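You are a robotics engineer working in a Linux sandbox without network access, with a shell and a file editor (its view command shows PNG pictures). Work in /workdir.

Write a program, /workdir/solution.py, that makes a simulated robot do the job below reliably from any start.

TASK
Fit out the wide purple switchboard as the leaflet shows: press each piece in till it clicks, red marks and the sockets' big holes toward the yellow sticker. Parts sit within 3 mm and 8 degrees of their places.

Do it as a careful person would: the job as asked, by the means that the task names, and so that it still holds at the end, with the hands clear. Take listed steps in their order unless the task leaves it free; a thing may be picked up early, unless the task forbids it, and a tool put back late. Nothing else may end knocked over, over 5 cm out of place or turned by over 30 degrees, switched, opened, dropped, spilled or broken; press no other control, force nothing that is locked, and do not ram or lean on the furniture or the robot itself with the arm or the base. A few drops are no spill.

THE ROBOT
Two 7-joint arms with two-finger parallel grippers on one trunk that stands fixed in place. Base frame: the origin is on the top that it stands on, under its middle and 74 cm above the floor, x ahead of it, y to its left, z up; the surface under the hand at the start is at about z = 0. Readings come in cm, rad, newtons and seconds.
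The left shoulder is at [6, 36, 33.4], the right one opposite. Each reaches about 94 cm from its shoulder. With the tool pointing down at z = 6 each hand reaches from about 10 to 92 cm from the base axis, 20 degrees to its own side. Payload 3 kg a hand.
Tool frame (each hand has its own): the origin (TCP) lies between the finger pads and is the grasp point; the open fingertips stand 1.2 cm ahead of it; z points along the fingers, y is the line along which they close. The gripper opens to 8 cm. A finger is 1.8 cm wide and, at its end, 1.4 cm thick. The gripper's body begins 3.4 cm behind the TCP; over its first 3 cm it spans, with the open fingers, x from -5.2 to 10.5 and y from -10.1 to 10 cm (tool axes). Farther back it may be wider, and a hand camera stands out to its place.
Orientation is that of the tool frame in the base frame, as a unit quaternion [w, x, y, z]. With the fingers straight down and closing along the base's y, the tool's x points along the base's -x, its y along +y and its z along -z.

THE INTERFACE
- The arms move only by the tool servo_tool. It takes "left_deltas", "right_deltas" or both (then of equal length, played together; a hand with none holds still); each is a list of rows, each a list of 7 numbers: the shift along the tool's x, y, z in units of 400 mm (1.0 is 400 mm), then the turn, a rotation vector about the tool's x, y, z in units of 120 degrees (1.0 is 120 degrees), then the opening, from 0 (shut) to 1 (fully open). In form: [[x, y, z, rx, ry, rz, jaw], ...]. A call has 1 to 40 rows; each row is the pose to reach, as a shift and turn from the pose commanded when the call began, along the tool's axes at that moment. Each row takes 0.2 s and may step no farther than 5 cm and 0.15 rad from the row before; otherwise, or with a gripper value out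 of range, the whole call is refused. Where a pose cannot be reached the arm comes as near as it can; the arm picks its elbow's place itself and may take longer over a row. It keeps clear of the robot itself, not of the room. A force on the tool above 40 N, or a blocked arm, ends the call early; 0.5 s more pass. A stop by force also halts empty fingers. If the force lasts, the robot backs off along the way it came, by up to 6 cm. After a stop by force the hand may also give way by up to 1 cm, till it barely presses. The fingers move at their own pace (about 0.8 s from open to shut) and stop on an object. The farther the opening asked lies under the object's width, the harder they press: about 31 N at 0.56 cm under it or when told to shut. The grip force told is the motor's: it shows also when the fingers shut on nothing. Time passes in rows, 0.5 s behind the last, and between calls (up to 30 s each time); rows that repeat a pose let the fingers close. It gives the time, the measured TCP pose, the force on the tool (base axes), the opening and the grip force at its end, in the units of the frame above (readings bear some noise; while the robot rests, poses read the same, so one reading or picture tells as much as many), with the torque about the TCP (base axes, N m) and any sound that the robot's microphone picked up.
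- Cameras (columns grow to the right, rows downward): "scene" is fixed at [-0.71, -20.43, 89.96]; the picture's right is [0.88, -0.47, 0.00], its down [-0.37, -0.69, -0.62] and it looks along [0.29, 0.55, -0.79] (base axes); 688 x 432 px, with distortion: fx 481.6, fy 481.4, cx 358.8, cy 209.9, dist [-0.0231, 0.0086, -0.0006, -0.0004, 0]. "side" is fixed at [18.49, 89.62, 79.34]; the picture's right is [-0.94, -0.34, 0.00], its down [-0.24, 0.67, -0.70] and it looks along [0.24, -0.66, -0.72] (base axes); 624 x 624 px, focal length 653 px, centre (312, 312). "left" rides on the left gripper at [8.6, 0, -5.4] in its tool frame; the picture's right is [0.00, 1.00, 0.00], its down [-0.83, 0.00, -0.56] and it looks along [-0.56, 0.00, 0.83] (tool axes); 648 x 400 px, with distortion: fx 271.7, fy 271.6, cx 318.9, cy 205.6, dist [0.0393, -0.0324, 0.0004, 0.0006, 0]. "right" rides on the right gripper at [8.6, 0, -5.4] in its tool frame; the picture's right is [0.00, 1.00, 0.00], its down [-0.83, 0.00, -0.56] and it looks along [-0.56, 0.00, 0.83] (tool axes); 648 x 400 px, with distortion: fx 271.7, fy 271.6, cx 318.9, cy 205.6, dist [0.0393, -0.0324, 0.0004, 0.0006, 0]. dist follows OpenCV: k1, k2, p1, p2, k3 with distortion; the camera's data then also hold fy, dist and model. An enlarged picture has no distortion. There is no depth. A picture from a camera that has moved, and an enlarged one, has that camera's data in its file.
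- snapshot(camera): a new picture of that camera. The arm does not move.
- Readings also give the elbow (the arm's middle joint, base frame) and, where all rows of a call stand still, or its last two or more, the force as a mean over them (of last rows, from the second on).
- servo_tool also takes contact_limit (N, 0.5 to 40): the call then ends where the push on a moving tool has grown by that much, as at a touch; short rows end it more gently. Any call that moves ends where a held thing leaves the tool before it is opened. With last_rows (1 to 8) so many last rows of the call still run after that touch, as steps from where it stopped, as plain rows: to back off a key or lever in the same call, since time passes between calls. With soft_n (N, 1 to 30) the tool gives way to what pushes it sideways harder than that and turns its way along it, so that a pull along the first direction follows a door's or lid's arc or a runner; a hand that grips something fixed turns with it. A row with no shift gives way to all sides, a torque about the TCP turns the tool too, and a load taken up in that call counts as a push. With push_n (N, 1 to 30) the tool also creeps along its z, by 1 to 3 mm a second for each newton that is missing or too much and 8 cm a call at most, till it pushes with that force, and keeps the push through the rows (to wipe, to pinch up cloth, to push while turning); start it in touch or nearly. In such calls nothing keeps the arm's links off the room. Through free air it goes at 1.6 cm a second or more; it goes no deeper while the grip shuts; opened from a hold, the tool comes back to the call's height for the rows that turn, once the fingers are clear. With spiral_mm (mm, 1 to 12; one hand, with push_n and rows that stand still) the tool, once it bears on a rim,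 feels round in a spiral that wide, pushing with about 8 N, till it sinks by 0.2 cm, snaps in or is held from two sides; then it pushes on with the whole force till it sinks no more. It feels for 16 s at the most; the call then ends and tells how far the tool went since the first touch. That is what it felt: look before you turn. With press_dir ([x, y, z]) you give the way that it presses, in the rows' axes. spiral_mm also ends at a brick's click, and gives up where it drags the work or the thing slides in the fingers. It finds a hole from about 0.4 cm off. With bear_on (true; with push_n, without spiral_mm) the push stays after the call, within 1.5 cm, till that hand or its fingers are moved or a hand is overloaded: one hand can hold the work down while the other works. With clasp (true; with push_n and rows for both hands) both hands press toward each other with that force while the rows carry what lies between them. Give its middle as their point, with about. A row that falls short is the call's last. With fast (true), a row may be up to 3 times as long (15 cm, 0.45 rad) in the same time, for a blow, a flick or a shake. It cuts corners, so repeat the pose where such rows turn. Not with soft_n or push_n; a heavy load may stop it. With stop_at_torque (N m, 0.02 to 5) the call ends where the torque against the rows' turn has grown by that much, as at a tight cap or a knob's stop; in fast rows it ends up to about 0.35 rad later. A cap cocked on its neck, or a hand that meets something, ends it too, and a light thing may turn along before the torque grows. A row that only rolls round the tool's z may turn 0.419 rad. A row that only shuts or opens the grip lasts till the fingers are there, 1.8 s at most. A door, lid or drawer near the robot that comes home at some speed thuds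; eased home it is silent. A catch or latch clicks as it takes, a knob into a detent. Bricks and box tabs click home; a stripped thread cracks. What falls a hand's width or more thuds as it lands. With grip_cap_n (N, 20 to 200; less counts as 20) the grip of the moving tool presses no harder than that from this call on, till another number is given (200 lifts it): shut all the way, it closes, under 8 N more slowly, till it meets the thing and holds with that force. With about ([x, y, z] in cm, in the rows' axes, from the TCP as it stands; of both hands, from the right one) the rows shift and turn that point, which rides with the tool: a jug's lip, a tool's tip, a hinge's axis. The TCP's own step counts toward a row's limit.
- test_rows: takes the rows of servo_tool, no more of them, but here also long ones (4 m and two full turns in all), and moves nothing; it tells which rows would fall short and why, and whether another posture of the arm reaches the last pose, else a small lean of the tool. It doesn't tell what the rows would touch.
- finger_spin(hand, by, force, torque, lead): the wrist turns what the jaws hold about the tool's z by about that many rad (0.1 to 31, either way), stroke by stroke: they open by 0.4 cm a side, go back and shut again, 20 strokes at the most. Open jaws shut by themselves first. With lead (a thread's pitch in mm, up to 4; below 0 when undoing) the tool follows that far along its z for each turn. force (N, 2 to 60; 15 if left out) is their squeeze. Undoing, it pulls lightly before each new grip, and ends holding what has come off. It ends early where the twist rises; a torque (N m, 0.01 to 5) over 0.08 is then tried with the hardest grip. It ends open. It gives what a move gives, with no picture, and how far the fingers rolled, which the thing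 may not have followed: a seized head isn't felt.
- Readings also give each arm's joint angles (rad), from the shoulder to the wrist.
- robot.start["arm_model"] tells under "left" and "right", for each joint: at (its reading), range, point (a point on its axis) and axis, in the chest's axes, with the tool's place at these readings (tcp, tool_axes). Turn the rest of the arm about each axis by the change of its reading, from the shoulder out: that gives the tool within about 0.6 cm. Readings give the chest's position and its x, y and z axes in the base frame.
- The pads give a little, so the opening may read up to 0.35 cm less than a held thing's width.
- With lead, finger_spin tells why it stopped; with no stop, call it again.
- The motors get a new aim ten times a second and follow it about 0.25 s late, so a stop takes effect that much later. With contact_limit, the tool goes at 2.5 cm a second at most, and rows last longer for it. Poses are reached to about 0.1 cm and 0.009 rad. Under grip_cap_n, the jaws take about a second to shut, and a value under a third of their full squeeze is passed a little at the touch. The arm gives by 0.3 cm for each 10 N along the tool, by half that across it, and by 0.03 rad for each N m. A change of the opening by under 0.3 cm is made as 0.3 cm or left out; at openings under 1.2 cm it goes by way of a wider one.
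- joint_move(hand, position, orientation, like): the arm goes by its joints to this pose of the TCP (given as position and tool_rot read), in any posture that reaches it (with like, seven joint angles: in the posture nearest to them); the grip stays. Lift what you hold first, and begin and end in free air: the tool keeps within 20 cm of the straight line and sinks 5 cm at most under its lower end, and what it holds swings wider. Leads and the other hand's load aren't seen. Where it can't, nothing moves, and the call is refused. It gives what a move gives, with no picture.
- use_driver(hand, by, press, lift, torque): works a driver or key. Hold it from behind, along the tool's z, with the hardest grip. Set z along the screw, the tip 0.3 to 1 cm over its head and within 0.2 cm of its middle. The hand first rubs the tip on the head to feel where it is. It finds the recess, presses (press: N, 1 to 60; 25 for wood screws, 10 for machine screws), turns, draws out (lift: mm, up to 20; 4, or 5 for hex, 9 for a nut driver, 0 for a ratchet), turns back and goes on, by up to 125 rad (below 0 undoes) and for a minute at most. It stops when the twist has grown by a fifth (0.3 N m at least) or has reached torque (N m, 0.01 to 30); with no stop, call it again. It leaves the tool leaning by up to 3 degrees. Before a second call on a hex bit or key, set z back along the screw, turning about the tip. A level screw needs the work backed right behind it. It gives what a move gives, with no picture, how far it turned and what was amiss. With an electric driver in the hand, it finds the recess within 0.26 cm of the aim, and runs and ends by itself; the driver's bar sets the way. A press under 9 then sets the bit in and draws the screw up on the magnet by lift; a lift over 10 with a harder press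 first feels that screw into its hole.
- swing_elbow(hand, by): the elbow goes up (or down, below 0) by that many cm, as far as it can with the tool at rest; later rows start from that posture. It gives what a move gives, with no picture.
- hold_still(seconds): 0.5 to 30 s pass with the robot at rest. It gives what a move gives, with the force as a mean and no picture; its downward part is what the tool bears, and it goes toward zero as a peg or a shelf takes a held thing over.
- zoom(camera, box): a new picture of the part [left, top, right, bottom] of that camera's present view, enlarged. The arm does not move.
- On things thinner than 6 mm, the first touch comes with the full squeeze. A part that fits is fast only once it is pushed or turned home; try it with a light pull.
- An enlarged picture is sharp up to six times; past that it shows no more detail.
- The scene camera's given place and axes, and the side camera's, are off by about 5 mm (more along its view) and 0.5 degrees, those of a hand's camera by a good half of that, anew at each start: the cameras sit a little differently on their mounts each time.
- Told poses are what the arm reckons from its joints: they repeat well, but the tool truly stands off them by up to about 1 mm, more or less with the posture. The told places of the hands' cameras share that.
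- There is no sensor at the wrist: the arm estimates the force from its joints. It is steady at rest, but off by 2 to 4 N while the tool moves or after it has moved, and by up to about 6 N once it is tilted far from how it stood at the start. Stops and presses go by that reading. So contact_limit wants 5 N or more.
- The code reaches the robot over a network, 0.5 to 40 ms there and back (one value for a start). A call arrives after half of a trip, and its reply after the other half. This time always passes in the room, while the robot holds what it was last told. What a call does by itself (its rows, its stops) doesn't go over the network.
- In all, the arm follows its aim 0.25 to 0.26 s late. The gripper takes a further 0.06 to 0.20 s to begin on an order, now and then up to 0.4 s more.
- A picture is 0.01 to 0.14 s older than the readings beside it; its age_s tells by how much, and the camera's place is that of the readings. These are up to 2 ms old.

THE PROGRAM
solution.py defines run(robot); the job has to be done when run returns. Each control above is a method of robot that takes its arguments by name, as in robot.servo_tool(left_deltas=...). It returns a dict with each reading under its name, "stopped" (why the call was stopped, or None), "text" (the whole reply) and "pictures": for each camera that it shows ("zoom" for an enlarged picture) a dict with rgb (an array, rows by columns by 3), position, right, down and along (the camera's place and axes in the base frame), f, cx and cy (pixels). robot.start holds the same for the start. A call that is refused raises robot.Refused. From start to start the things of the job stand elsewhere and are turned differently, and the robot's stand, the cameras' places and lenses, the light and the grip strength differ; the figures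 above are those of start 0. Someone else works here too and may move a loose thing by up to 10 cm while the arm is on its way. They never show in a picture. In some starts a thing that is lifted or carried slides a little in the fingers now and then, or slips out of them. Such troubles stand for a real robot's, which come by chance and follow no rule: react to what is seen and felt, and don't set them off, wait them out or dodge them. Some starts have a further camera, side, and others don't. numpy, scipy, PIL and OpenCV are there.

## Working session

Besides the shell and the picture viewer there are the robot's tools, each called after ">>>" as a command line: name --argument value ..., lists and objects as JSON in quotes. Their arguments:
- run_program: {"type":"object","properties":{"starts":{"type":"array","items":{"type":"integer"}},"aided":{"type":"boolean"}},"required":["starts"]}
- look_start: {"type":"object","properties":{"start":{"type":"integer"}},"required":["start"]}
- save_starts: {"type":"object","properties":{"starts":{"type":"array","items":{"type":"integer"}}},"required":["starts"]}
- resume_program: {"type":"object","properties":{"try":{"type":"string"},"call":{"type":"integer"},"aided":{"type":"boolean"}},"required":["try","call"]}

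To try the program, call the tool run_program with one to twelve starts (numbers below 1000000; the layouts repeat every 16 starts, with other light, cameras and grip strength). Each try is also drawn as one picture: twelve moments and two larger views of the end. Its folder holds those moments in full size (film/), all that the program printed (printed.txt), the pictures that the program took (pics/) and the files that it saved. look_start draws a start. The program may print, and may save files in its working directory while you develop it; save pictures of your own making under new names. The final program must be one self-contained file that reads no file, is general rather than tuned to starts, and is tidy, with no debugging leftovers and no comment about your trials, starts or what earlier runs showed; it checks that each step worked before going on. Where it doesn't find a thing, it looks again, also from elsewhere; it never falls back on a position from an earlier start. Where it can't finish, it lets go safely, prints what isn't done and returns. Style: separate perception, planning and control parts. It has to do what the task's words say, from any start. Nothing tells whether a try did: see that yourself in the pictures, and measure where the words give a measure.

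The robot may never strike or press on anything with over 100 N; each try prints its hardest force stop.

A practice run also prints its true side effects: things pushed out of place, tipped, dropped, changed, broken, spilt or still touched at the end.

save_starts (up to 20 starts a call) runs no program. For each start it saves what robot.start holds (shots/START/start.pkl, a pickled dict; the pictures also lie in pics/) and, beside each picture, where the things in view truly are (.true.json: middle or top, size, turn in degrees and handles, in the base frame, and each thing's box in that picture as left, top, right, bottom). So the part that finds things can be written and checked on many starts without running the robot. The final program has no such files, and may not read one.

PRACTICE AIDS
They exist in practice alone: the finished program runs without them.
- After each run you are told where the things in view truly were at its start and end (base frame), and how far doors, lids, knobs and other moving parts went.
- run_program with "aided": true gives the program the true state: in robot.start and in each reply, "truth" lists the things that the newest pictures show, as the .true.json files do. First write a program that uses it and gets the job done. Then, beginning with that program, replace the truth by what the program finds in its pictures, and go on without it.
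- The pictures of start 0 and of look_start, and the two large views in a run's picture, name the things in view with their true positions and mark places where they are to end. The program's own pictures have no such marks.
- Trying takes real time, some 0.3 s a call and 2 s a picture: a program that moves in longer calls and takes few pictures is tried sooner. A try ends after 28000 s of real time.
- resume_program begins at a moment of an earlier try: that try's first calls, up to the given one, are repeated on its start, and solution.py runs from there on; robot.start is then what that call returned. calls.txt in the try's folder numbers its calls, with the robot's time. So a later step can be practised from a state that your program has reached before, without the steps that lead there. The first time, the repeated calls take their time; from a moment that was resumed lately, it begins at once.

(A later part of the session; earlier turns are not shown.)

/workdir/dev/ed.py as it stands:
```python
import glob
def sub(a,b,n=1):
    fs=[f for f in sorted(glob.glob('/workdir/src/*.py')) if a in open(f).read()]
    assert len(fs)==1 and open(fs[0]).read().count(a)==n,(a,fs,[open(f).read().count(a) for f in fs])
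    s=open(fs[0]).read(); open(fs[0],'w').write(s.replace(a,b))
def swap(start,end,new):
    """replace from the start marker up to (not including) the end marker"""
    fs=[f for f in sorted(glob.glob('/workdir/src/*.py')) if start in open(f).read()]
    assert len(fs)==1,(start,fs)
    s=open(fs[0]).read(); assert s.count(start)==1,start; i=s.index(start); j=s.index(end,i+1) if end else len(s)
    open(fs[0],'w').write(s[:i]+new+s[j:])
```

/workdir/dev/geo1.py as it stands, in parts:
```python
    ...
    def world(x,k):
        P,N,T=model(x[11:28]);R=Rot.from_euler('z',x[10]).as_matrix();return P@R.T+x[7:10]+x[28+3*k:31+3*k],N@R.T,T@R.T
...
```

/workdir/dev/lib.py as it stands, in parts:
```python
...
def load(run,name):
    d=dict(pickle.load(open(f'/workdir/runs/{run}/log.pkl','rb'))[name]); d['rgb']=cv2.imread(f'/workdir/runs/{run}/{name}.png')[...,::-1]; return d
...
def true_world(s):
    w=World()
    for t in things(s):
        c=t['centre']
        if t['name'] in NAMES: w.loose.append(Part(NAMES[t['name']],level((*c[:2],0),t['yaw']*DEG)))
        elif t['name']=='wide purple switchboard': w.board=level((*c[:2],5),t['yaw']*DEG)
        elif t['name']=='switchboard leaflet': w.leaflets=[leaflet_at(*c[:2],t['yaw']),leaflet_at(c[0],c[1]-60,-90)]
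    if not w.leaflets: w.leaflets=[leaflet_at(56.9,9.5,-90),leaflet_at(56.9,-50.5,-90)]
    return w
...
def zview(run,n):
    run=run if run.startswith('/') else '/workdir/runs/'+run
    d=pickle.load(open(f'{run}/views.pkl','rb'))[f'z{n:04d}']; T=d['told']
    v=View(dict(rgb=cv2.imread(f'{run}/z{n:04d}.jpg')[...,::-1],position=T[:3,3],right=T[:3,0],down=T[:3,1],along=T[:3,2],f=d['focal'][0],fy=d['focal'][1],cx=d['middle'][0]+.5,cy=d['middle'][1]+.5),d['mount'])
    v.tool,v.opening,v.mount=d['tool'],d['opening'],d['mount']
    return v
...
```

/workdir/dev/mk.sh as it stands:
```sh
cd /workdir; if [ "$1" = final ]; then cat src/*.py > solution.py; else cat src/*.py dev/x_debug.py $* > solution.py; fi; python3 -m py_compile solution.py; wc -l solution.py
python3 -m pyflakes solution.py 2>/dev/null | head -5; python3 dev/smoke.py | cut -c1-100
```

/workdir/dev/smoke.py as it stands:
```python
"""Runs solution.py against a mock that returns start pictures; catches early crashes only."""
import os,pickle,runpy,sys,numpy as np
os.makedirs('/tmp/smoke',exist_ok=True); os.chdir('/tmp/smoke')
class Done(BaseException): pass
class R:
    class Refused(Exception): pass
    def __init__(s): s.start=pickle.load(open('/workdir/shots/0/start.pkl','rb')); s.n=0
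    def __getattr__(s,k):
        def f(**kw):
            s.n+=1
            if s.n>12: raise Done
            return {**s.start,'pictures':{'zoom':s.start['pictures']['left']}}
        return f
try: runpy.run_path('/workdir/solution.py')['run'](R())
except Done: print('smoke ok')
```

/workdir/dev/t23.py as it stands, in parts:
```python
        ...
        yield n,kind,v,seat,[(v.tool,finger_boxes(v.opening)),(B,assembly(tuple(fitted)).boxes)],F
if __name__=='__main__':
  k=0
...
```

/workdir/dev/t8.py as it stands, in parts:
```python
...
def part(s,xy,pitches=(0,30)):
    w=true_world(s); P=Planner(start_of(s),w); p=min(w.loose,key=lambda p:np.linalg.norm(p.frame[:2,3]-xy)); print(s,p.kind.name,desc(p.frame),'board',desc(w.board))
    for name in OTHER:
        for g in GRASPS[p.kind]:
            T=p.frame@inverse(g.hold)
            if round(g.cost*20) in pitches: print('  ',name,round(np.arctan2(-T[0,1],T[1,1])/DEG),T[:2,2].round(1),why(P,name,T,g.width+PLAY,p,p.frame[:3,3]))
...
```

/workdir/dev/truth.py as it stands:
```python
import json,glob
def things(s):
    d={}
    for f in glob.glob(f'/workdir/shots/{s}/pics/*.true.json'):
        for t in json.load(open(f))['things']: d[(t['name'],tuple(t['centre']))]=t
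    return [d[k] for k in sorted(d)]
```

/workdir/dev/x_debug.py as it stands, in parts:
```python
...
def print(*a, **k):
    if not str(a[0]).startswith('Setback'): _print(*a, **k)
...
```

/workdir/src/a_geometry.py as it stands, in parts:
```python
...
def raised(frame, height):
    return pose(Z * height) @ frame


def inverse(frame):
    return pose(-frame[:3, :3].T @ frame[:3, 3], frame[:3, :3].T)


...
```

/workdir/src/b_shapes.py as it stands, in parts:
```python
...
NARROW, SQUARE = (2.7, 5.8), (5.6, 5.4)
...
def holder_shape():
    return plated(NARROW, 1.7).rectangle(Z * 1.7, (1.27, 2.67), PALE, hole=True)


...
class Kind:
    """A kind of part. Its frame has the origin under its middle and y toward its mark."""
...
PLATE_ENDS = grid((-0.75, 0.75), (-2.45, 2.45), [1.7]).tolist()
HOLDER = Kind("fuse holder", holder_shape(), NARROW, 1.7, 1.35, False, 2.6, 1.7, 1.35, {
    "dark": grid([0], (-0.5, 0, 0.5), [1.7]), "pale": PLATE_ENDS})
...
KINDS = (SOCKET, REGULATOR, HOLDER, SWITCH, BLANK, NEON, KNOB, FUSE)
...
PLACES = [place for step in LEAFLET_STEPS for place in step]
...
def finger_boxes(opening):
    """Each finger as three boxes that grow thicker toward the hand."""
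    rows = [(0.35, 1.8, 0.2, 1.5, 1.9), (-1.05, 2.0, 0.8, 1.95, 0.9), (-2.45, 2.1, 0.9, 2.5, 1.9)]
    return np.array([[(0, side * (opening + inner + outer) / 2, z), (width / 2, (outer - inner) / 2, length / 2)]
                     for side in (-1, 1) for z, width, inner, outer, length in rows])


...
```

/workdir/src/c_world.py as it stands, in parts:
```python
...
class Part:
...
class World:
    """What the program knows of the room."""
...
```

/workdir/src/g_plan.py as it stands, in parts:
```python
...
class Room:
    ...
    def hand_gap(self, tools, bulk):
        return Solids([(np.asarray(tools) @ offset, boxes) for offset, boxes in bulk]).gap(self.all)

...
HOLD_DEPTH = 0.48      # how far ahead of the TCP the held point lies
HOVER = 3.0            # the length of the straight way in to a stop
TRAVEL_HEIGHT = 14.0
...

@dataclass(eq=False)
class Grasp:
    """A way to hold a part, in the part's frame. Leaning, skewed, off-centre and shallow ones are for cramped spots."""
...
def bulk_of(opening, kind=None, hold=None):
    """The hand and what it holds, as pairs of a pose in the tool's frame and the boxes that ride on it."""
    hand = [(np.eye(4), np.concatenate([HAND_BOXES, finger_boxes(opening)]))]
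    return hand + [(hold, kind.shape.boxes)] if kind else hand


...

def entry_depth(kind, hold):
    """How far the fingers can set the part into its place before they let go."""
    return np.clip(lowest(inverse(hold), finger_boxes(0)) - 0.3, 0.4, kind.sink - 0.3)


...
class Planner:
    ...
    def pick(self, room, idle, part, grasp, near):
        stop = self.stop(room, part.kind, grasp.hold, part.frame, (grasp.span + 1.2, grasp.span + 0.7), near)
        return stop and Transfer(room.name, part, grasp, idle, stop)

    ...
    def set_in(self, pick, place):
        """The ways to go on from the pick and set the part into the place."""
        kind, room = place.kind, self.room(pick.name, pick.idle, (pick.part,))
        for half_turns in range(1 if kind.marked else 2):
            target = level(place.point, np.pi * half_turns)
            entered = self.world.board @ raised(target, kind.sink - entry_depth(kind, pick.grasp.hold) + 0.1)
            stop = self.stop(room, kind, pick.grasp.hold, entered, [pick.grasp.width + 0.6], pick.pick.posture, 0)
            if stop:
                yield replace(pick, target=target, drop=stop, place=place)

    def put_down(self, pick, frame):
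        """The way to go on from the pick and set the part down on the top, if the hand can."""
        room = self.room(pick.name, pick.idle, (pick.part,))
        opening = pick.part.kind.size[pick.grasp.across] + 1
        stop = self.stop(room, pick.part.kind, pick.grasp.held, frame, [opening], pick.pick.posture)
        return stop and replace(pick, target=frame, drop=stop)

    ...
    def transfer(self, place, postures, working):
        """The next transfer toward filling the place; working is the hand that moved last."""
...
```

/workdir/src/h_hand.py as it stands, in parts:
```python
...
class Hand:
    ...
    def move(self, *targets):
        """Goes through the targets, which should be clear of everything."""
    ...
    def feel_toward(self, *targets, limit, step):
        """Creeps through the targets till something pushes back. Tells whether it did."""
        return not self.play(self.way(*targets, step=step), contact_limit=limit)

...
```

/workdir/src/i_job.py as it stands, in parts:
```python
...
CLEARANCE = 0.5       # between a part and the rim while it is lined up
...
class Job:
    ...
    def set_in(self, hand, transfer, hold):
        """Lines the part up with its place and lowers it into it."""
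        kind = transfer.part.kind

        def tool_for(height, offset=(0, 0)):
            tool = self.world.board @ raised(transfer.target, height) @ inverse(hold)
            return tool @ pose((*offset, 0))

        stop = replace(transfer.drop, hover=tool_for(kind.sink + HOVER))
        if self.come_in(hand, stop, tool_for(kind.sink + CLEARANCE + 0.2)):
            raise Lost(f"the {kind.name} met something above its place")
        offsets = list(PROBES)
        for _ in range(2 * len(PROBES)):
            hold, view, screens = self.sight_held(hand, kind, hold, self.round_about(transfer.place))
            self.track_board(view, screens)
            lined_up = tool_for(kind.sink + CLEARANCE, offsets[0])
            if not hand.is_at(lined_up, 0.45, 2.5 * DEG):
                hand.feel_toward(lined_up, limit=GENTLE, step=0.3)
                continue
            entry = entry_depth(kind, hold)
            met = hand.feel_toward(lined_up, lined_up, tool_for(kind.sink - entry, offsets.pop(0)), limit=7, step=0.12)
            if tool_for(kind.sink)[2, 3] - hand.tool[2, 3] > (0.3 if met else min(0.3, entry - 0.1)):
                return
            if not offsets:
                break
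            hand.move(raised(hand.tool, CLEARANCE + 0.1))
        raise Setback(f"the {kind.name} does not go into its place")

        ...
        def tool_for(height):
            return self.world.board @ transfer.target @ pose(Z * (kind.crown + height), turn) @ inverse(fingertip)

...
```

```bash
cd /workdir/runs; sel(){ awk -v a=$2 -v b=$3 '{n=substr($0,2,4)+0} n>=a&&n<=b' $1/debug.txt | sed 's/ q \[.*//; s/stopped in row/STOP/; s/the force on the tool changed by as much as was asked.*/limit/; s/contact_limit/cl/' | cut -c1-165; }; sel 026_start5 91 101; echo; sel 026_start12 122 140; echo; sel 026_start2 491 500; declare -f sel > ../dev/sel.sh
```

```text
[  91 t 161.4 r  151]       servo l 1  [39.7  -8.63  1.82] F [-1.1  0.5 -1.6] o 5.73  
[  92 t 163.3 r  153]       servo l 7  [39.64 -8.6  13.95] F [-0.6 -0.1 -2.7] o 5.73  
[  93 t 165.7 r  155]       joint l 0  [39.45 30.39 13.98] F [ 0.3 -0.2 -0.9] o 5.73  
[  94 t 165.7 r  156] part_in_hand [39.46 30.3  12.14] y90.7 t0.4 sup 0.86 n 79 (0.1s)
[  94 t 165.7 r  156] sight_held hold [-0.06 -0.    1.88] moved [-0.06 -0.    0.05] turn [ 0.24 -0.08 -0.36] (0.1s)
[  94 t 165.7 r  156] board_near [36.49 19.49  4.95] y-90.0 t0.1 sup 0.99 n 354 (0.2s)
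[  95 t 168.5 r  158]       servo l 10 {'cl': 12} [39.42 30.34  9.8 ] F [-0.6 -1.5 -0.2] o 5.73  
[  96 t 170.6 r  160]       servo l 8 {'cl': 12} [39.47 30.32  7.57] F [-0.4 -1.1 -0.9] o 5.73  
[  97 t 170.6 r  161] part_in_hand [39.49 30.25  5.7 ] y89.8 t0.3 sup 0.85 n 78 (0.1s)
[  97 t 170.6 r  161] sight_held hold [-0.06 -0.01  1.89] moved [-0.   -0.    0.01] turn [ 0.07  0.17 -0.06] (0.1s)
[  97 t 170.6 r  161] board_tracked [36.47 19.49  4.97] y-89.9 t0.1 sup 0.95 n 86 (0.0s)
[  98 t 173.5 r  164]       servo l 11 {'cl': 7} [39.44 30.36  6.5 ] F [-0.8 -1.2  0.9] o 5.73  
[  99 t 174.9 r  165]       servo l 1  [39.44 30.37  6.5 ] F [-0.6 -0.9 -0.3] o 6.44  
[ 100 t 175.9 r  166]       servo l 2  [39.44 30.43  8.31] F [-0.3  0.3 -0.1] o 6.44  
[ 101 t 175.9 r  167] board_tracked [36.48 19.5   4.98] y-90.0 t0.1 sup 0.93 n 92 (0.0s)
[ 101 t 175.9 r  167] part_in_place [39.44 30.28  4.76] y90.7 t0.8 sup 0.43 n 33 (0.1s)
[ 101 t 175.9 r  167] !!!!!! SETBACK the fuse holder does not stand in its place

[ 122 t 239.5 r  233]       servo r 20 {'cl': 12} [ 39.17 -11.94   4.84] F [0.6 0.1 0.9] o 7.05  
[ 123 t 242.2 r  234]       servo r 11 {'cl': 12} [ 39.13 -12.01   1.85] F [-0.3 -0.4  1.1] o 7.05  
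[ 124 t 243.6 r  235]       servo r 1  [ 39.11 -12.01   1.82] F [-0.9 -0.5  1.7] o 5.74  
[ 125 t 245.5 r  238]       servo r 7  [ 39.1  -12.07  14.02] F [ 0.5 -0.6 -1.2] o 5.74  
[ 126 t 247.6 r  241]       joint r 0  [34.99 22.1  14.  ] F [ 1.7 -1.6  0.1] o 5.74  
[ 127 t 247.6 r  242] part_in_hand [35.   22.03 12.06] y85.8 t0.5 sup 0.82 n 75 (0.1s)
[ 127 t 247.6 r  242] sight_held hold [-0.01  0.    1.87] moved [-0.01  0.    0.04] turn [ 0.25  0.34 -0.16] (0.1s)
[ 127 t 247.6 r  242] board_near [31.25 11.51  4.9 ] y-94.1 t0.0 sup 0.99 n 319 (0.1s)
[ 128 t 250.4 r  246]       servo r 10 {'cl': 12} [35.03 22.08  9.82] F [ 0.1 -1.3  1.7] o 5.74  
[ 129 t 252.5 r  248]       servo r 8 {'cl': 12} [34.96 22.05  7.43] F [-0.3 -1.   1.5] o 5.74  
[ 130 t 252.5 r  249] part_in_hand [34.98 22.03  5.55] y86.1 t0.2 sup 0.91 n 84 (0.1s)
[ 130 t 252.5 r  249] sight_held hold [ 0.01 -0.    1.87] moved [ 0.02 -0.    0.  ] turn [-0.1   0.29  0.05] (0.1s)
[ 130 t 252.5 r  249] board_tracked [31.25 11.54  4.92] y-94.1 t0.0 sup 0.96 n 135 (0.0s)
[ 131 t 255.4 r  252]       servo r 11 {'cl': 7} [35.03 22.15  6.5 ] F [-0.2 -1.   3.4] o 5.74  
[ 132 t 256.3 r  253]       servo r 2  [35.04 22.15  7.03] F [ 0.1 -0.9  0.3] o 5.74  
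[ 133 t 256.3 r  254] part_in_hand [35.06 22.12  5.11] y86.2 t0.1 sup 0.89 n 82 (0.1s)
[ 133 t 256.3 r  254] sight_held hold [-0.01 -0.01  1.89] moved [-0.02 -0.01  0.01] turn [-0.1  -0.08 -0.14] (0.1s)
[ 133 t 256.3 r  254] board_tracked [31.28 11.59  4.9 ] y-94.1 t0.0 sup 0.95 n 141 (0.0s)
[ 134 t 259.3 r  257]       servo r 12 {'cl': 7} [35.01 22.14  6.5 ] F [ 0.7 -0.5  0.9] o 5.74  
[ 135 t 260.2 r  258]       servo r 2  [35.01 22.13  7.01] F [ 1.2 -0.4 -0.6] o 5.74  
[ 136 t 260.2 r  259] part_in_hand [35.06 22.12  5.08] y85.7 t0.1 sup 0.89 n 82 (0.1s)
[ 136 t 260.2 r  259] sight_held hold [-0.01 -0.01  1.89] moved [ 0. -0. -0.] turn [0.07 0.01 0.02] (0.1s)
[ 136 t 260.2 r  259] board_tracked [31.27 11.59  4.9 ] y-94.1 t0.0 sup 0.95 n 137 (0.0s)
[ 137 t 263.3 r  261]       servo r 12 {'cl': 7} [35.01 22.08  6.47] F [0.9 0.2 0.6] o 5.74  
[ 138 t 264.2 r  263]       servo r 1  [35.   22.05  6.43] F [1.6 0.3 0.2] o 6.42  
[ 139 t 265.1 r  263]       servo r 2  [35.   22.06  8.21] F [ 0.7 -0.7 -1.4] o 6.42  
[ 140 t 265.1 r  264] board_tracked [31.26 11.55  4.92] y-94.1 t0.0 sup 0.92 n 130 (0.0s)
[ 140 t 265.1 r  264] part_in_place [35.01 22.13  4.77] y85.5 t1.0 sup 0.45 n 35 (0.1s)
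[ 140 t 265.1 r  264] !!!!!! SETBACK the fuse holder does not stand in its place

[ 491 t1012.5 r  973]       servo l 5  [32.91  6.05 13.98] F [-1.6  0.1 -0.7] o 3.53  
[ 492 t1015.4 r  977]       joint l 0  [40.14 46.07 14.02] F [-1.6  1.1 -1. ] o 3.53  
[ 493 t1015.4 r  978] part_in_hand [40.16 46.22 11.47] y89.9 t1.8 sup 0.86 n 42 (0.1s)
[ 493 t1015.4 r  978] sight_held hold [-0.1  0.   2.6] moved [-0.1   0.    0.12] turn [-0.19 -1.36  0.16] (0.1s)
[ 493 t1015.4 r  978] board_near [37.27 35.18  5.03] y-89.8 t0.0 sup 0.98 n 324 (0.2s)
[ 494 t1017.9 r  980]       servo l 8 {'cl': 12} [40.23 45.82 10.92] F [0.2 1.  0.4] o 3.53  
[ 495 t1020.0 r  982]       servo l 8 {'cl': 12} [40.18 46.    8.66] F [-1.5 -0.6 -0.8] o 3.53  
[ 496 t1020.0 r  983] part_in_hand [40.22 46.05  6.14] y90.6 t0.2 sup 0.91 n 44 (0.1s)
[ 496 t1020.0 r  983] sight_held hold [-0.07  0.    2.59] moved [ 0.03  0.   -0.01] turn [0.09 0.47 0.01] (0.1s)
[ 496 t1020.0 r  983] board_tracked [37.28 35.2   5.04] y-89.7 t0.0 sup 0.96 n 148 (0.1s)
[ 497 t1023.5 r  989]       servo l 17 {'cl': 7} [40.21 46.03  7.58] F [0.  2.7 1.3] o 3.53 STOP 14 (left hand): limit
[ 498 t1024.4 r  990]       servo l 1  [40.17 45.92  7.55] F [0.7 2.2 0.7] o 4.23  
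[ 499 t1025.3 r  991]       servo l 2  [40.17 45.93  9.33] F [-0.5  0.6  0.2] o 4.23  
[ 500 t1025.3 r  992] board_tracked [37.28 35.14  5.02] y-89.8 t0.1 sup 0.95 n 127 (0.1s)
[ 500 t1025.3 r  992] part_in_place [40.23 45.95  4.24] y90.3 t0.3 sup 0.30 n 12 (0.1s)
[ 500 t1025.3 r  992] !!!!!! SETBACK the fuse does not stand in its place
```

```bash
cd /workdir/runs; python3 - <<'E'
import cv2,numpy as np
ims=[cv2.imread(p) for p in ('026_start5/z0097.jpg','026_start5/z0101.jpg','026_start12/z0136.jpg','026_start12/z0140.jpg','026_start2/z0496.jpg','026_start2/z0500.jpg')]
ims=[cv2.resize(i,(750,463)) for i in ims]
cv2.imwrite('/tmp/m.png',np.vstack([np.hstack(ims[i:i+2]) for i in (0,2,4)]))
E
```

```text
(no output)
```

View /tmp/m.png

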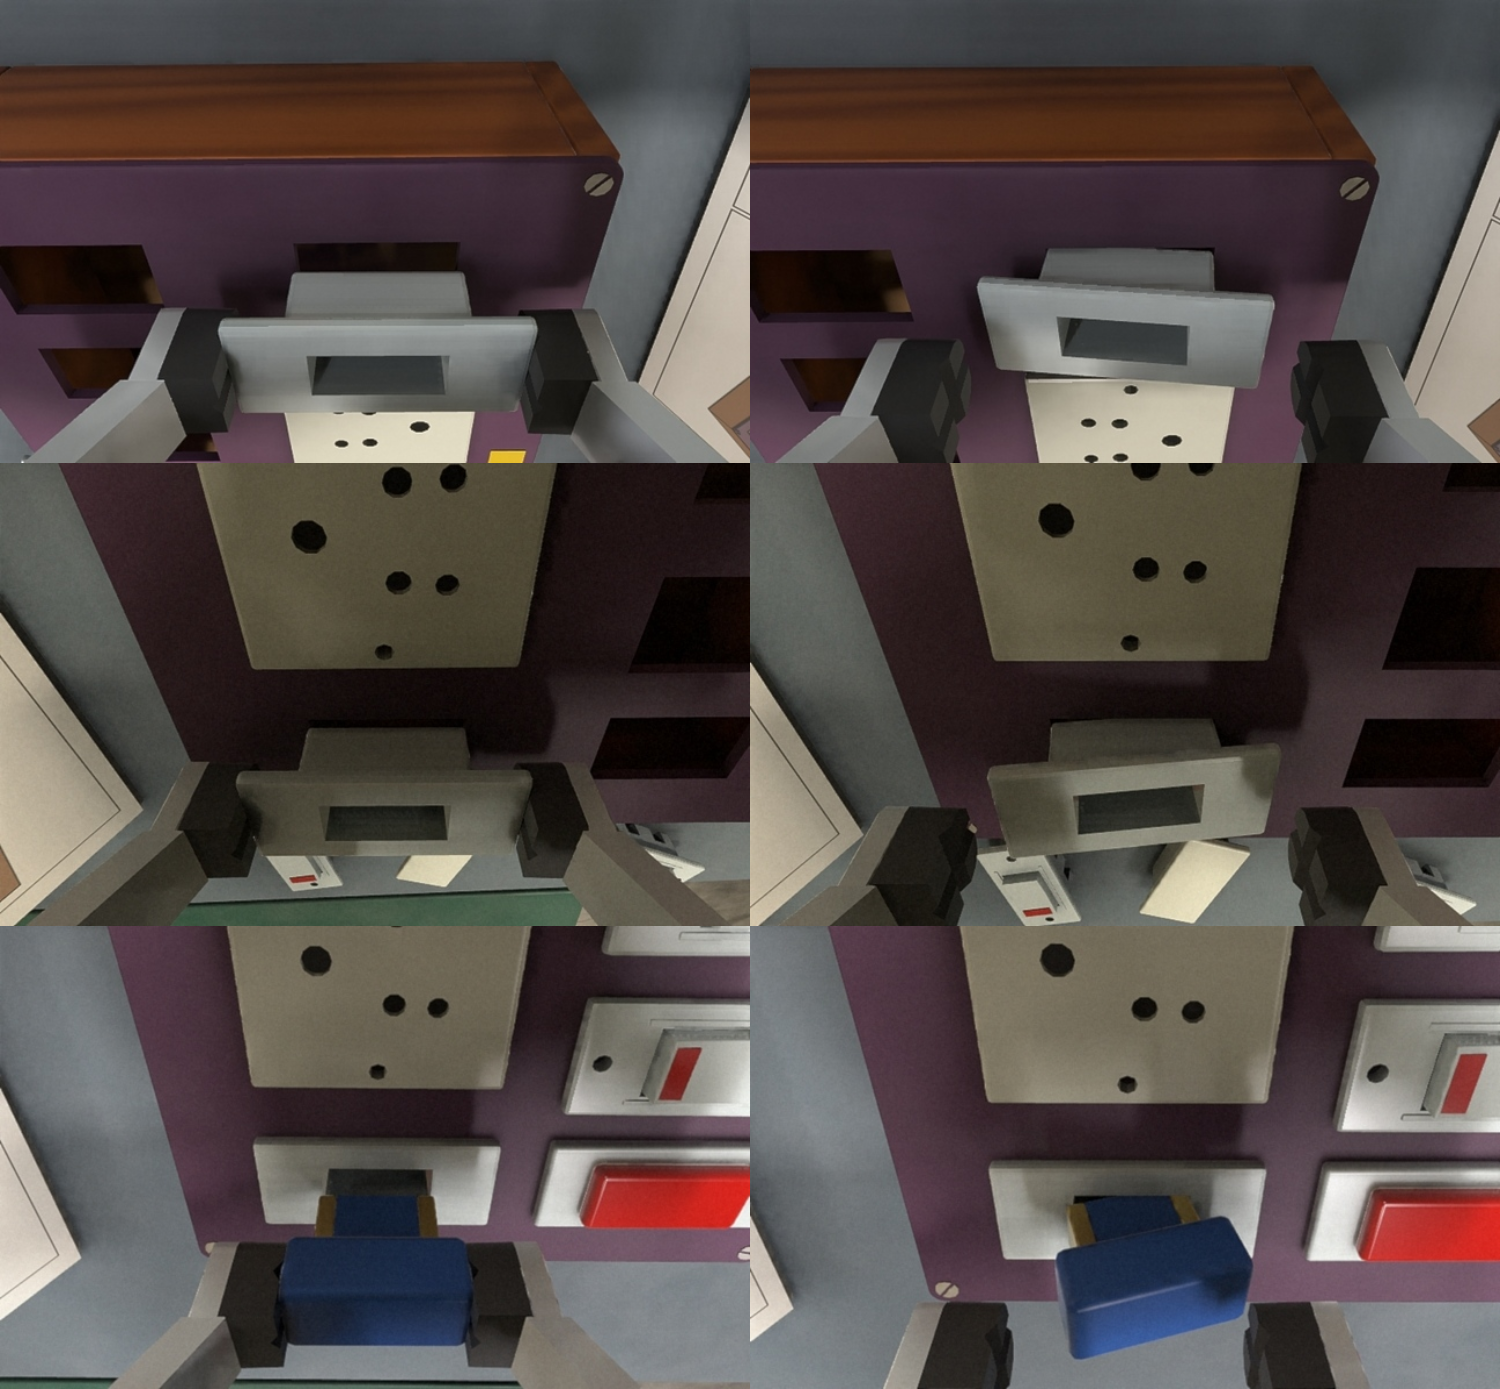

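```bash
cd /workdir/runs; . ../dev/sel.sh; for k in "fuse holder" "fuse" switch socket regulator blank neon knob; do echo "$k:" $(for r in 022_* 023_* 026_*; do grep -E "height_in_place $k( indicator)? [-0-9]" $r/debug.txt | head -1 | sed -E 's/.* (-?[0-9]\.[0-9][0-9])[0-9] .*/\1/'; done); done; sel 026_start15 103 131 | grep -v -E "board_tr|sight_held" | head -40
```

```text
fuse holder: 0.65 0.86 0.86 0.85 0.86 0.84 0.85 0.86 0.85 0.85 0.86 0.85 0.63 1.15 0.95
fuse: 0.48 0.50 0.51 0.52 0.76 0.52 0.49 0.57 0.52 0.51 0.51 0.56
switch: 0.11 0.13 0.14 0.14 0.12 0.11 0.15 0.11 0.11 0.11 0.12 0.11 0.12 0.14 0.11 0.11 0.14 0.12
socket: 0.13 0.11 0.14 0.15 0.12 0.13 0.13 0.12 0.14 0.12 0.13 0.13 0.12 0.15 0.12 0.12 0.14 0.12
regulator: 0.14 0.14 0.12 0.15 0.13 0.14 0.14 0.14 0.12 0.14 0.13 0.14 0.13 0.14 0.13 0.11 0.13
blank: 0.10 0.12 0.13 0.11 0.14 0.11 0.12 0.10 0.12 0.13 0.13 0.13 0.11 0.15 0.12 0.11 0.11 0.11
neon: 0.11 0.13 0.11 0.13 0.11 0.12 0.11 0.11 0.13 0.10 0.10 0.10 0.12 0.13 0.12 0.12
knob: 0.09 0.08 0.09 0.10 0.10 0.11 0.07 0.10 0.07 0.14 0.14 0.11 0.10 0.09 0.07
[ 103 t 192.8 r  181]       joint r 0  [39.36 25.43 13.98] F [ 0.6 -0.8  0.7] o 5.75  
[ 104 t 192.8 r  182] part_in_hand [39.32 25.43 12.07] y90.1 t0.3 sup 0.79 n 73 (0.1s)
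[ 104 t 192.8 r  182] board_near [36.38 14.61  4.88] y-90.1 t0.1 sup 1.00 n 306 (0.2s)
[ 105 t 195.6 r  186]       servo r 10 {'cl': 12} [39.45 25.34  9.85] F [-0.3 -1.1 -0.2] o 5.75  
[ 106 t 197.7 r  189]       servo r 8 {'cl': 12} [39.41 25.49  7.47] F [-0.1  1.1  0.5] o 5.75  
[ 107 t 197.7 r  190] part_in_hand [39.42 25.42  5.57] y90.0 t0.4 sup 0.90 n 83 (0.1s)
[ 108 t 200.5 r  194]       servo r 11 {'cl': 7} [39.45 25.46  6.46] F [-0.1 -1.4  3.9] o 5.75  
[ 109 t 201.4 r  196]       servo r 2  [39.44 25.48  6.97] F [ 0.6 -0.4 -1. ] o 5.75  
[ 110 t 201.4 r  197] part_in_hand [39.43 25.42  5.05] y90.0 t0.3 sup 0.91 n 84 (0.1s)
[ 111 t 204.4 r  200]       servo r 12 {'cl': 7} [39.41 25.49  6.51] F [ 0.7 -0.5  1.6] o 5.75  
[ 112 t 205.3 r  201]       servo r 2  [39.43 25.51  6.99] F [ 0.7 -0.4 -1.1] o 5.75  
[ 113 t 205.3 r  202] part_in_hand [39.41 25.47  5.06] y90.0 t0.1 sup 0.87 n 80 (0.1s)
[ 114 t 208.4 r  206]       servo r 12 {'cl': 7} [39.41 25.49  6.59] F [-0.6  2.2  2. ] o 5.75  
[ 115 t 209.3 r  207]       servo r 2  [39.43 25.43  7.04] F [-0.2 -0.7 -1.4] o 5.75  
[ 116 t 209.3 r  208] part_in_hand [39.41 25.39  5.12] y89.9 t0.3 sup 0.91 n 84 (0.1s)
[ 117 t 212.5 r  211]       servo r 13 {'cl': 7} [39.4  25.68  6.84] F [0.7 0.5 0.7] o 5.75 STOP 13 (right hand): limit
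[ 118 t 213.4 r  212]       servo r 2  [39.39 25.65  7.42] F [ 0.3 -0.2 -1.7] o 5.75  
[ 119 t 213.4 r  213] part_in_hand [39.39 25.64  5.51] y89.9 t0.4 sup 0.88 n 81 (0.1s)
[ 120 t 216.3 r  216]       servo r 11 {'cl': 7} [39.32 25.55  6.52] F [1.  0.8 1.4] o 5.75  
[ 121 t 217.2 r  217]       servo r 2  [39.26 25.54  7.05] F [ 0.  -0.3 -1.2] o 5.75  
[ 122 t 217.2 r  218] part_in_hand [39.25 25.51  5.15] y89.9 t0.4 sup 0.98 n 90 (0.1s)
[ 123 t 220.3 r  222]       servo r 12 {'cl': 7} [39.4  25.58  6.6 ] F [-0.7  0.6 -0.1] o 5.75 STOP 12 (right hand): limit
[ 124 t 221.2 r  223]       servo r 2  [39.49 25.57  7.24] F [-0.8  0.3 -2.5] o 5.75  
[ 125 t 221.2 r  224] part_in_hand [39.49 25.56  5.32] y90.2 t0.1 sup 0.93 n 85 (0.1s)
[ 126 t 224.2 r  227]       servo r 12 {'cl': 7} [39.35 25.39  6.85] F [-1.4  0.   1. ] o 5.75 STOP 12 (right hand): limit
[ 127 t 225.1 r  228]       servo r 2  [39.35 25.39  7.45] F [-0.5  0.6 -1.2] o 5.75  
[ 128 t 225.1 r  228] part_in_hand [39.35 25.37  5.52] y90.3 t0.1 sup 0.89 n 82 (0.1s)
[ 129 t 226.2 r  230]       servo r 2 {'cl': 12} [39.32 25.8   7.37] F [-0.6 -0.5 -0.8] o 5.75  
[ 130 t 226.2 r  231] part_in_hand [39.33 25.73  5.45] y90.3 t0.1 sup 0.86 n 79 (0.1s)
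[ 131 t 228.8 r  233]       servo r 10 {'cl': 7} [39.44 25.97  6.84] F [-0.6  0.9  0.8] o 5.75 STOP 10 (right hand): limit
[ 131 t 228.8 r  233] !!!!!! SETBACK the fuse holder does not go into its place
```

```bash
cd /workdir/dev; python3 - <<'E'
from ed import *
sub('''HOLDER = Kind("fuse holder", holder_shape(), NARROW, 1.7, 1.35, False, 2.6, 1.7, 1.35, {''','''HOLDER = Kind("fuse holder", holder_shape(), NARROW, 1.7, 1.35, False, 2.6, 1.7, 1.52, {''')
swap('def entry_depth(kind, hold):','@dataclass\nclass Stop:','')
sub('''HOVER = 3.0            # the length''','''LEAST_ENTRY = 0.4      # how far a part has to be in its place before the fingers let go
HOVER = 3.0            # the length''')
sub('kind.sink - entry_depth(kind, pick.grasp.hold) + 0.1)','kind.sink - LEAST_ENTRY + 0.1)')
sub('''    def put_down(self, pick, frame):''','''    def entry_depth(self, transfer, hold):
        """How far the fingers can take the part into its place."""
        sink, room = transfer.part.kind.sink, self.room(transfer.name, transfer.idle, (transfer.part,))
        for depth in np.arange(sink - 0.3, LEAST_ENTRY, -0.04):
            tool = self.world.board @ raised(transfer.target, sink - depth) @ inverse(hold)
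            if room.hand_gap(tool, bulk_of(transfer.drop.opening)) > 0.08:
                return depth
        return LEAST_ENTRY

    def put_down(self, pick, frame):''')
swap('''            entry = entry_depth(kind, hold)
''','''            if not offsets:''','''            entry = self.planner.entry_depth(transfer, hold)
            entered = tool_for(kind.sink - entry, offsets.pop(0))
            met = hand.feel_toward(lined_up, lined_up, entered, limit=7, step=0.12)
            if met and hand.tool[2, 3] < tool_for(kind.sink - 0.2)[2, 3]:
                met = hand.feel_toward(entered, limit=14, step=0.08)
            if not met or hand.tool[2, 3] < tool_for(kind.sink - min(entry - 0.1, 0.6))[2, 3]:
                return
''')
sub('''            hand.move(raised(hand.tool, CLEARANCE + 0.1))
''','''            hand.move(raised(hand.tool, lined_up[2, 3] - hand.tool[2, 3]))
''')
E
cd ..; bash dev/mk.sh; . dev/sel.sh; cd runs; sel 026_start2 46 48;  sel 026_start2 130 136
```

```text
1985 solution.py
Stopping: the left hand fell short.
Not fitted: socket, socket, regulator, fuse holder, switch, switch, switch, switch, switch, blank, n
[  46 t  88.9 r  100]       joint l 0  [42.41 36.27 76.03] F [ 1.4 -0.5 -0.6] o 7.99  
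[  47 t  92.0 r  102]       joint r 0  [23.91 29.77 14.03] F [0.3 0.3 0. ] o 5.99  
[  48 t  92.0 r  103] !!!!!! SETBACK the socket is not where it was
[ 130 t 261.6 r  281]       joint r 0  [15.76 20.68 14.03] F [ 0.3  1.4 -0.9] o 6.01  
[ 131 t 261.6 r  283] review fuse holder [14.03 21.31 -0.  ] y158.4 t0.0 (0.2s)
[ 132 t 262.8 r  284]       servo r 1  [15.71 20.65 14.03] F [ 0.9  1.7 -0.5] o 7.02  
[ 133 t 267.4 r  287]       servo r 20 {'cl': 12} [15.89 20.64  4.63] F [ 0.2  1.3 -0.1] o 7.02  
[ 134 t 269.9 r  288]       servo r 10 {'cl': 12} [14.37 21.17  2.16] F [0.1 0.8 0. ] o 7.02  
[ 135 t 271.2 r  289]       servo r 1  [14.38 21.16  2.16] F [0.1 0.9 0. ] o 0.0  
[ 136 t 272.6 r  290]       servo r 1  [14.38 21.16  2.15] F [0.1 0.9 0. ] o 6.93  
[ 136 t 272.6 r  290] !!!!!! SETBACK the fingers did not close on the fuse holder
```

```bash
cd /workdir/dev; cat > dd.py <<'E'
from lib import *
def drops():
    out=[]
    for s in (0,2,5,14,12):
        for d in pickle.load(open(f'/workdir/runs/021_start{s}/drops.pkl','rb')):
            d['run']=f'021_start{s}'; d['s']=s; d['kind']=KINDS[d['kind']]
            d['world']=World(d['board'],d['leaflets'],[Part(KINDS[k],f) for k,f in d['loose']],[PLACES[i] for i in d['fitted']])
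            out.append(d)
    return out
def sights_of(d):
    vs=[zview(d['run'],n) for n in d['close']]
    return vs,[(v.tool,finger_boxes(v.opening)) for v in vs]
if __name__=='__main__':
    tiles=[]
    for i,d in enumerate(drops()):
        t=d['truth']; print(i,d['s'],d['kind'].name,d['mode'],t['centre'],t.get('yaw'),t.get('tilt'),t.get('foot_top_z'),len(d['close']),np.linalg.norm((d['at']-t['centre'])[:2]).round(1))
        if d['close']:
            v=zview(d['run'],d['close'][0]); im=v.rgb[:,124:524,::-1].astype(np.uint8) if v.rgb.shape[1]==648 else cv2.resize(v.rgb[...,::-1].astype(np.uint8),(648,400))[:,124:524]
        else: im=np.zeros((400,400,3),np.uint8)
        im=cv2.resize(im,(230,230),interpolation=cv2.INTER_AREA); cv2.putText(im,str(i),(5,20),0,.7,(0,255,255),2); tiles.append(im)
    cv2.imwrite('/tmp/m.png',np.vstack([np.hstack(tiles[i:i+7]) for i in range(0,28,7)]))
E
python3 dd.py
```

```text
0 0 socket board [42.5, 31.6, 5.8] -113.0 0 [5.0, 6.6] 4 4.7
1 0 socket table [32.1, 7.5, 0.8] 144.0 180 [0.0, 1.6] 4 8.3
2 0 regulator table [36.3, 4.5, 2.4] 160.0 67 [-0.9, 5.8] 4 8.2
3 0 fuse holder board [41.8, 38.6, 5.9] 117.0 0 [5.0, 6.7] 4 0.7
4 0 switch table [26.2, 2.8, 1.1] 79.0 180 [0.0, 2.1] 4 5.8
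5 0 switch table [37.3, -1.1, 1.1] -103.0 0 [0.0, 2.1] 4 7.4
6 0 switch table [29.6, 0.1, 1.1] 101.0 0 [0.0, 2.1] 4 6.6
7 0 switch table [20.6, 8.9, 1.3] 14.0 77 [-0.3, 2.8] 4 5.4
8 0 switch table [17.4, -1.2, 1.1] 34.0 180 [0.0, 2.1] 4 4.9
9 0 blank low [33.6, 12.8, 5.9] -95.0 0 [5.0, 6.7] 4 2.7
10 0 knob table [44.9, 2.8, 0.9] -163.0 0 [0.0, 1.8] 4 0.2
11 2 regulator low [39.9, 25.9, 6.7] -87.0 32 [3.0, 10.5] 4 1.0
12 2 fuse holder table [37.9, 1.4, 0.9] 39.0 180 [0.0, 1.7] 4 10.5
13 2 switch low [32.2, 31.0, 5.7] 90.0 180 [4.6, 6.7] 4 4.1
14 5 switch board [28.5, 42.5, 1.1] 159.0 0 [0.0, 2.1] 4 13.3
15 5 switch table [18.1, 7.7, 1.1] -93.0 0 [0.0, 2.1] 4 13.9
16 5 blank board [33.7, 8.7, 5.9] 125.0 0 [5.0, 6.7] 4 2.0
17 5 neon indicator board [30.9, 38.0, 1.3] 19.0 77 [-0.3, 2.8] 4 7.6
18 5 knob board [18.0, -3.5, 1.3] -10.0 90 [-0.3, 3.0] 4 25.9
19 14 switch board [26.8, 9.8, 6.1] -172.0 172 [4.6, 7.5] 4 1.0
20 14 switch table [45.1, -18.6, 1.1] -129.0 0 [0.0, 2.1] 4 7.5
21 14 switch table [30.6, 35.6, 1.1] -31.0 180 [0.0, 2.1] 4 3.6
22 14 blank board [27.8, -1.2, 5.4] 90.0 17 [3.7, 7.0] 4 0.8
23 14 neon indicator table [37.1, -10.9, 1.1] 99.0 0 [0.0, 2.2] 4 4.3
24 14 knob table [21.0, -11.1, 1.3] 5.0 90 [-0.1, 2.7] 4 0.9
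25 12 blank board [27.9, -12.4, 1.2] -31.0 77 [-0.3, 2.7] 4 11.7
26 12 neon indicator table [38.4, -8.3, 1.1] -152.0 180 [0.0, 2.2] 4 3.7
27 12 knob board [32.3, 2.5, 6.3] 73.0 180 [5.4, 7.2] 4 3.6
```

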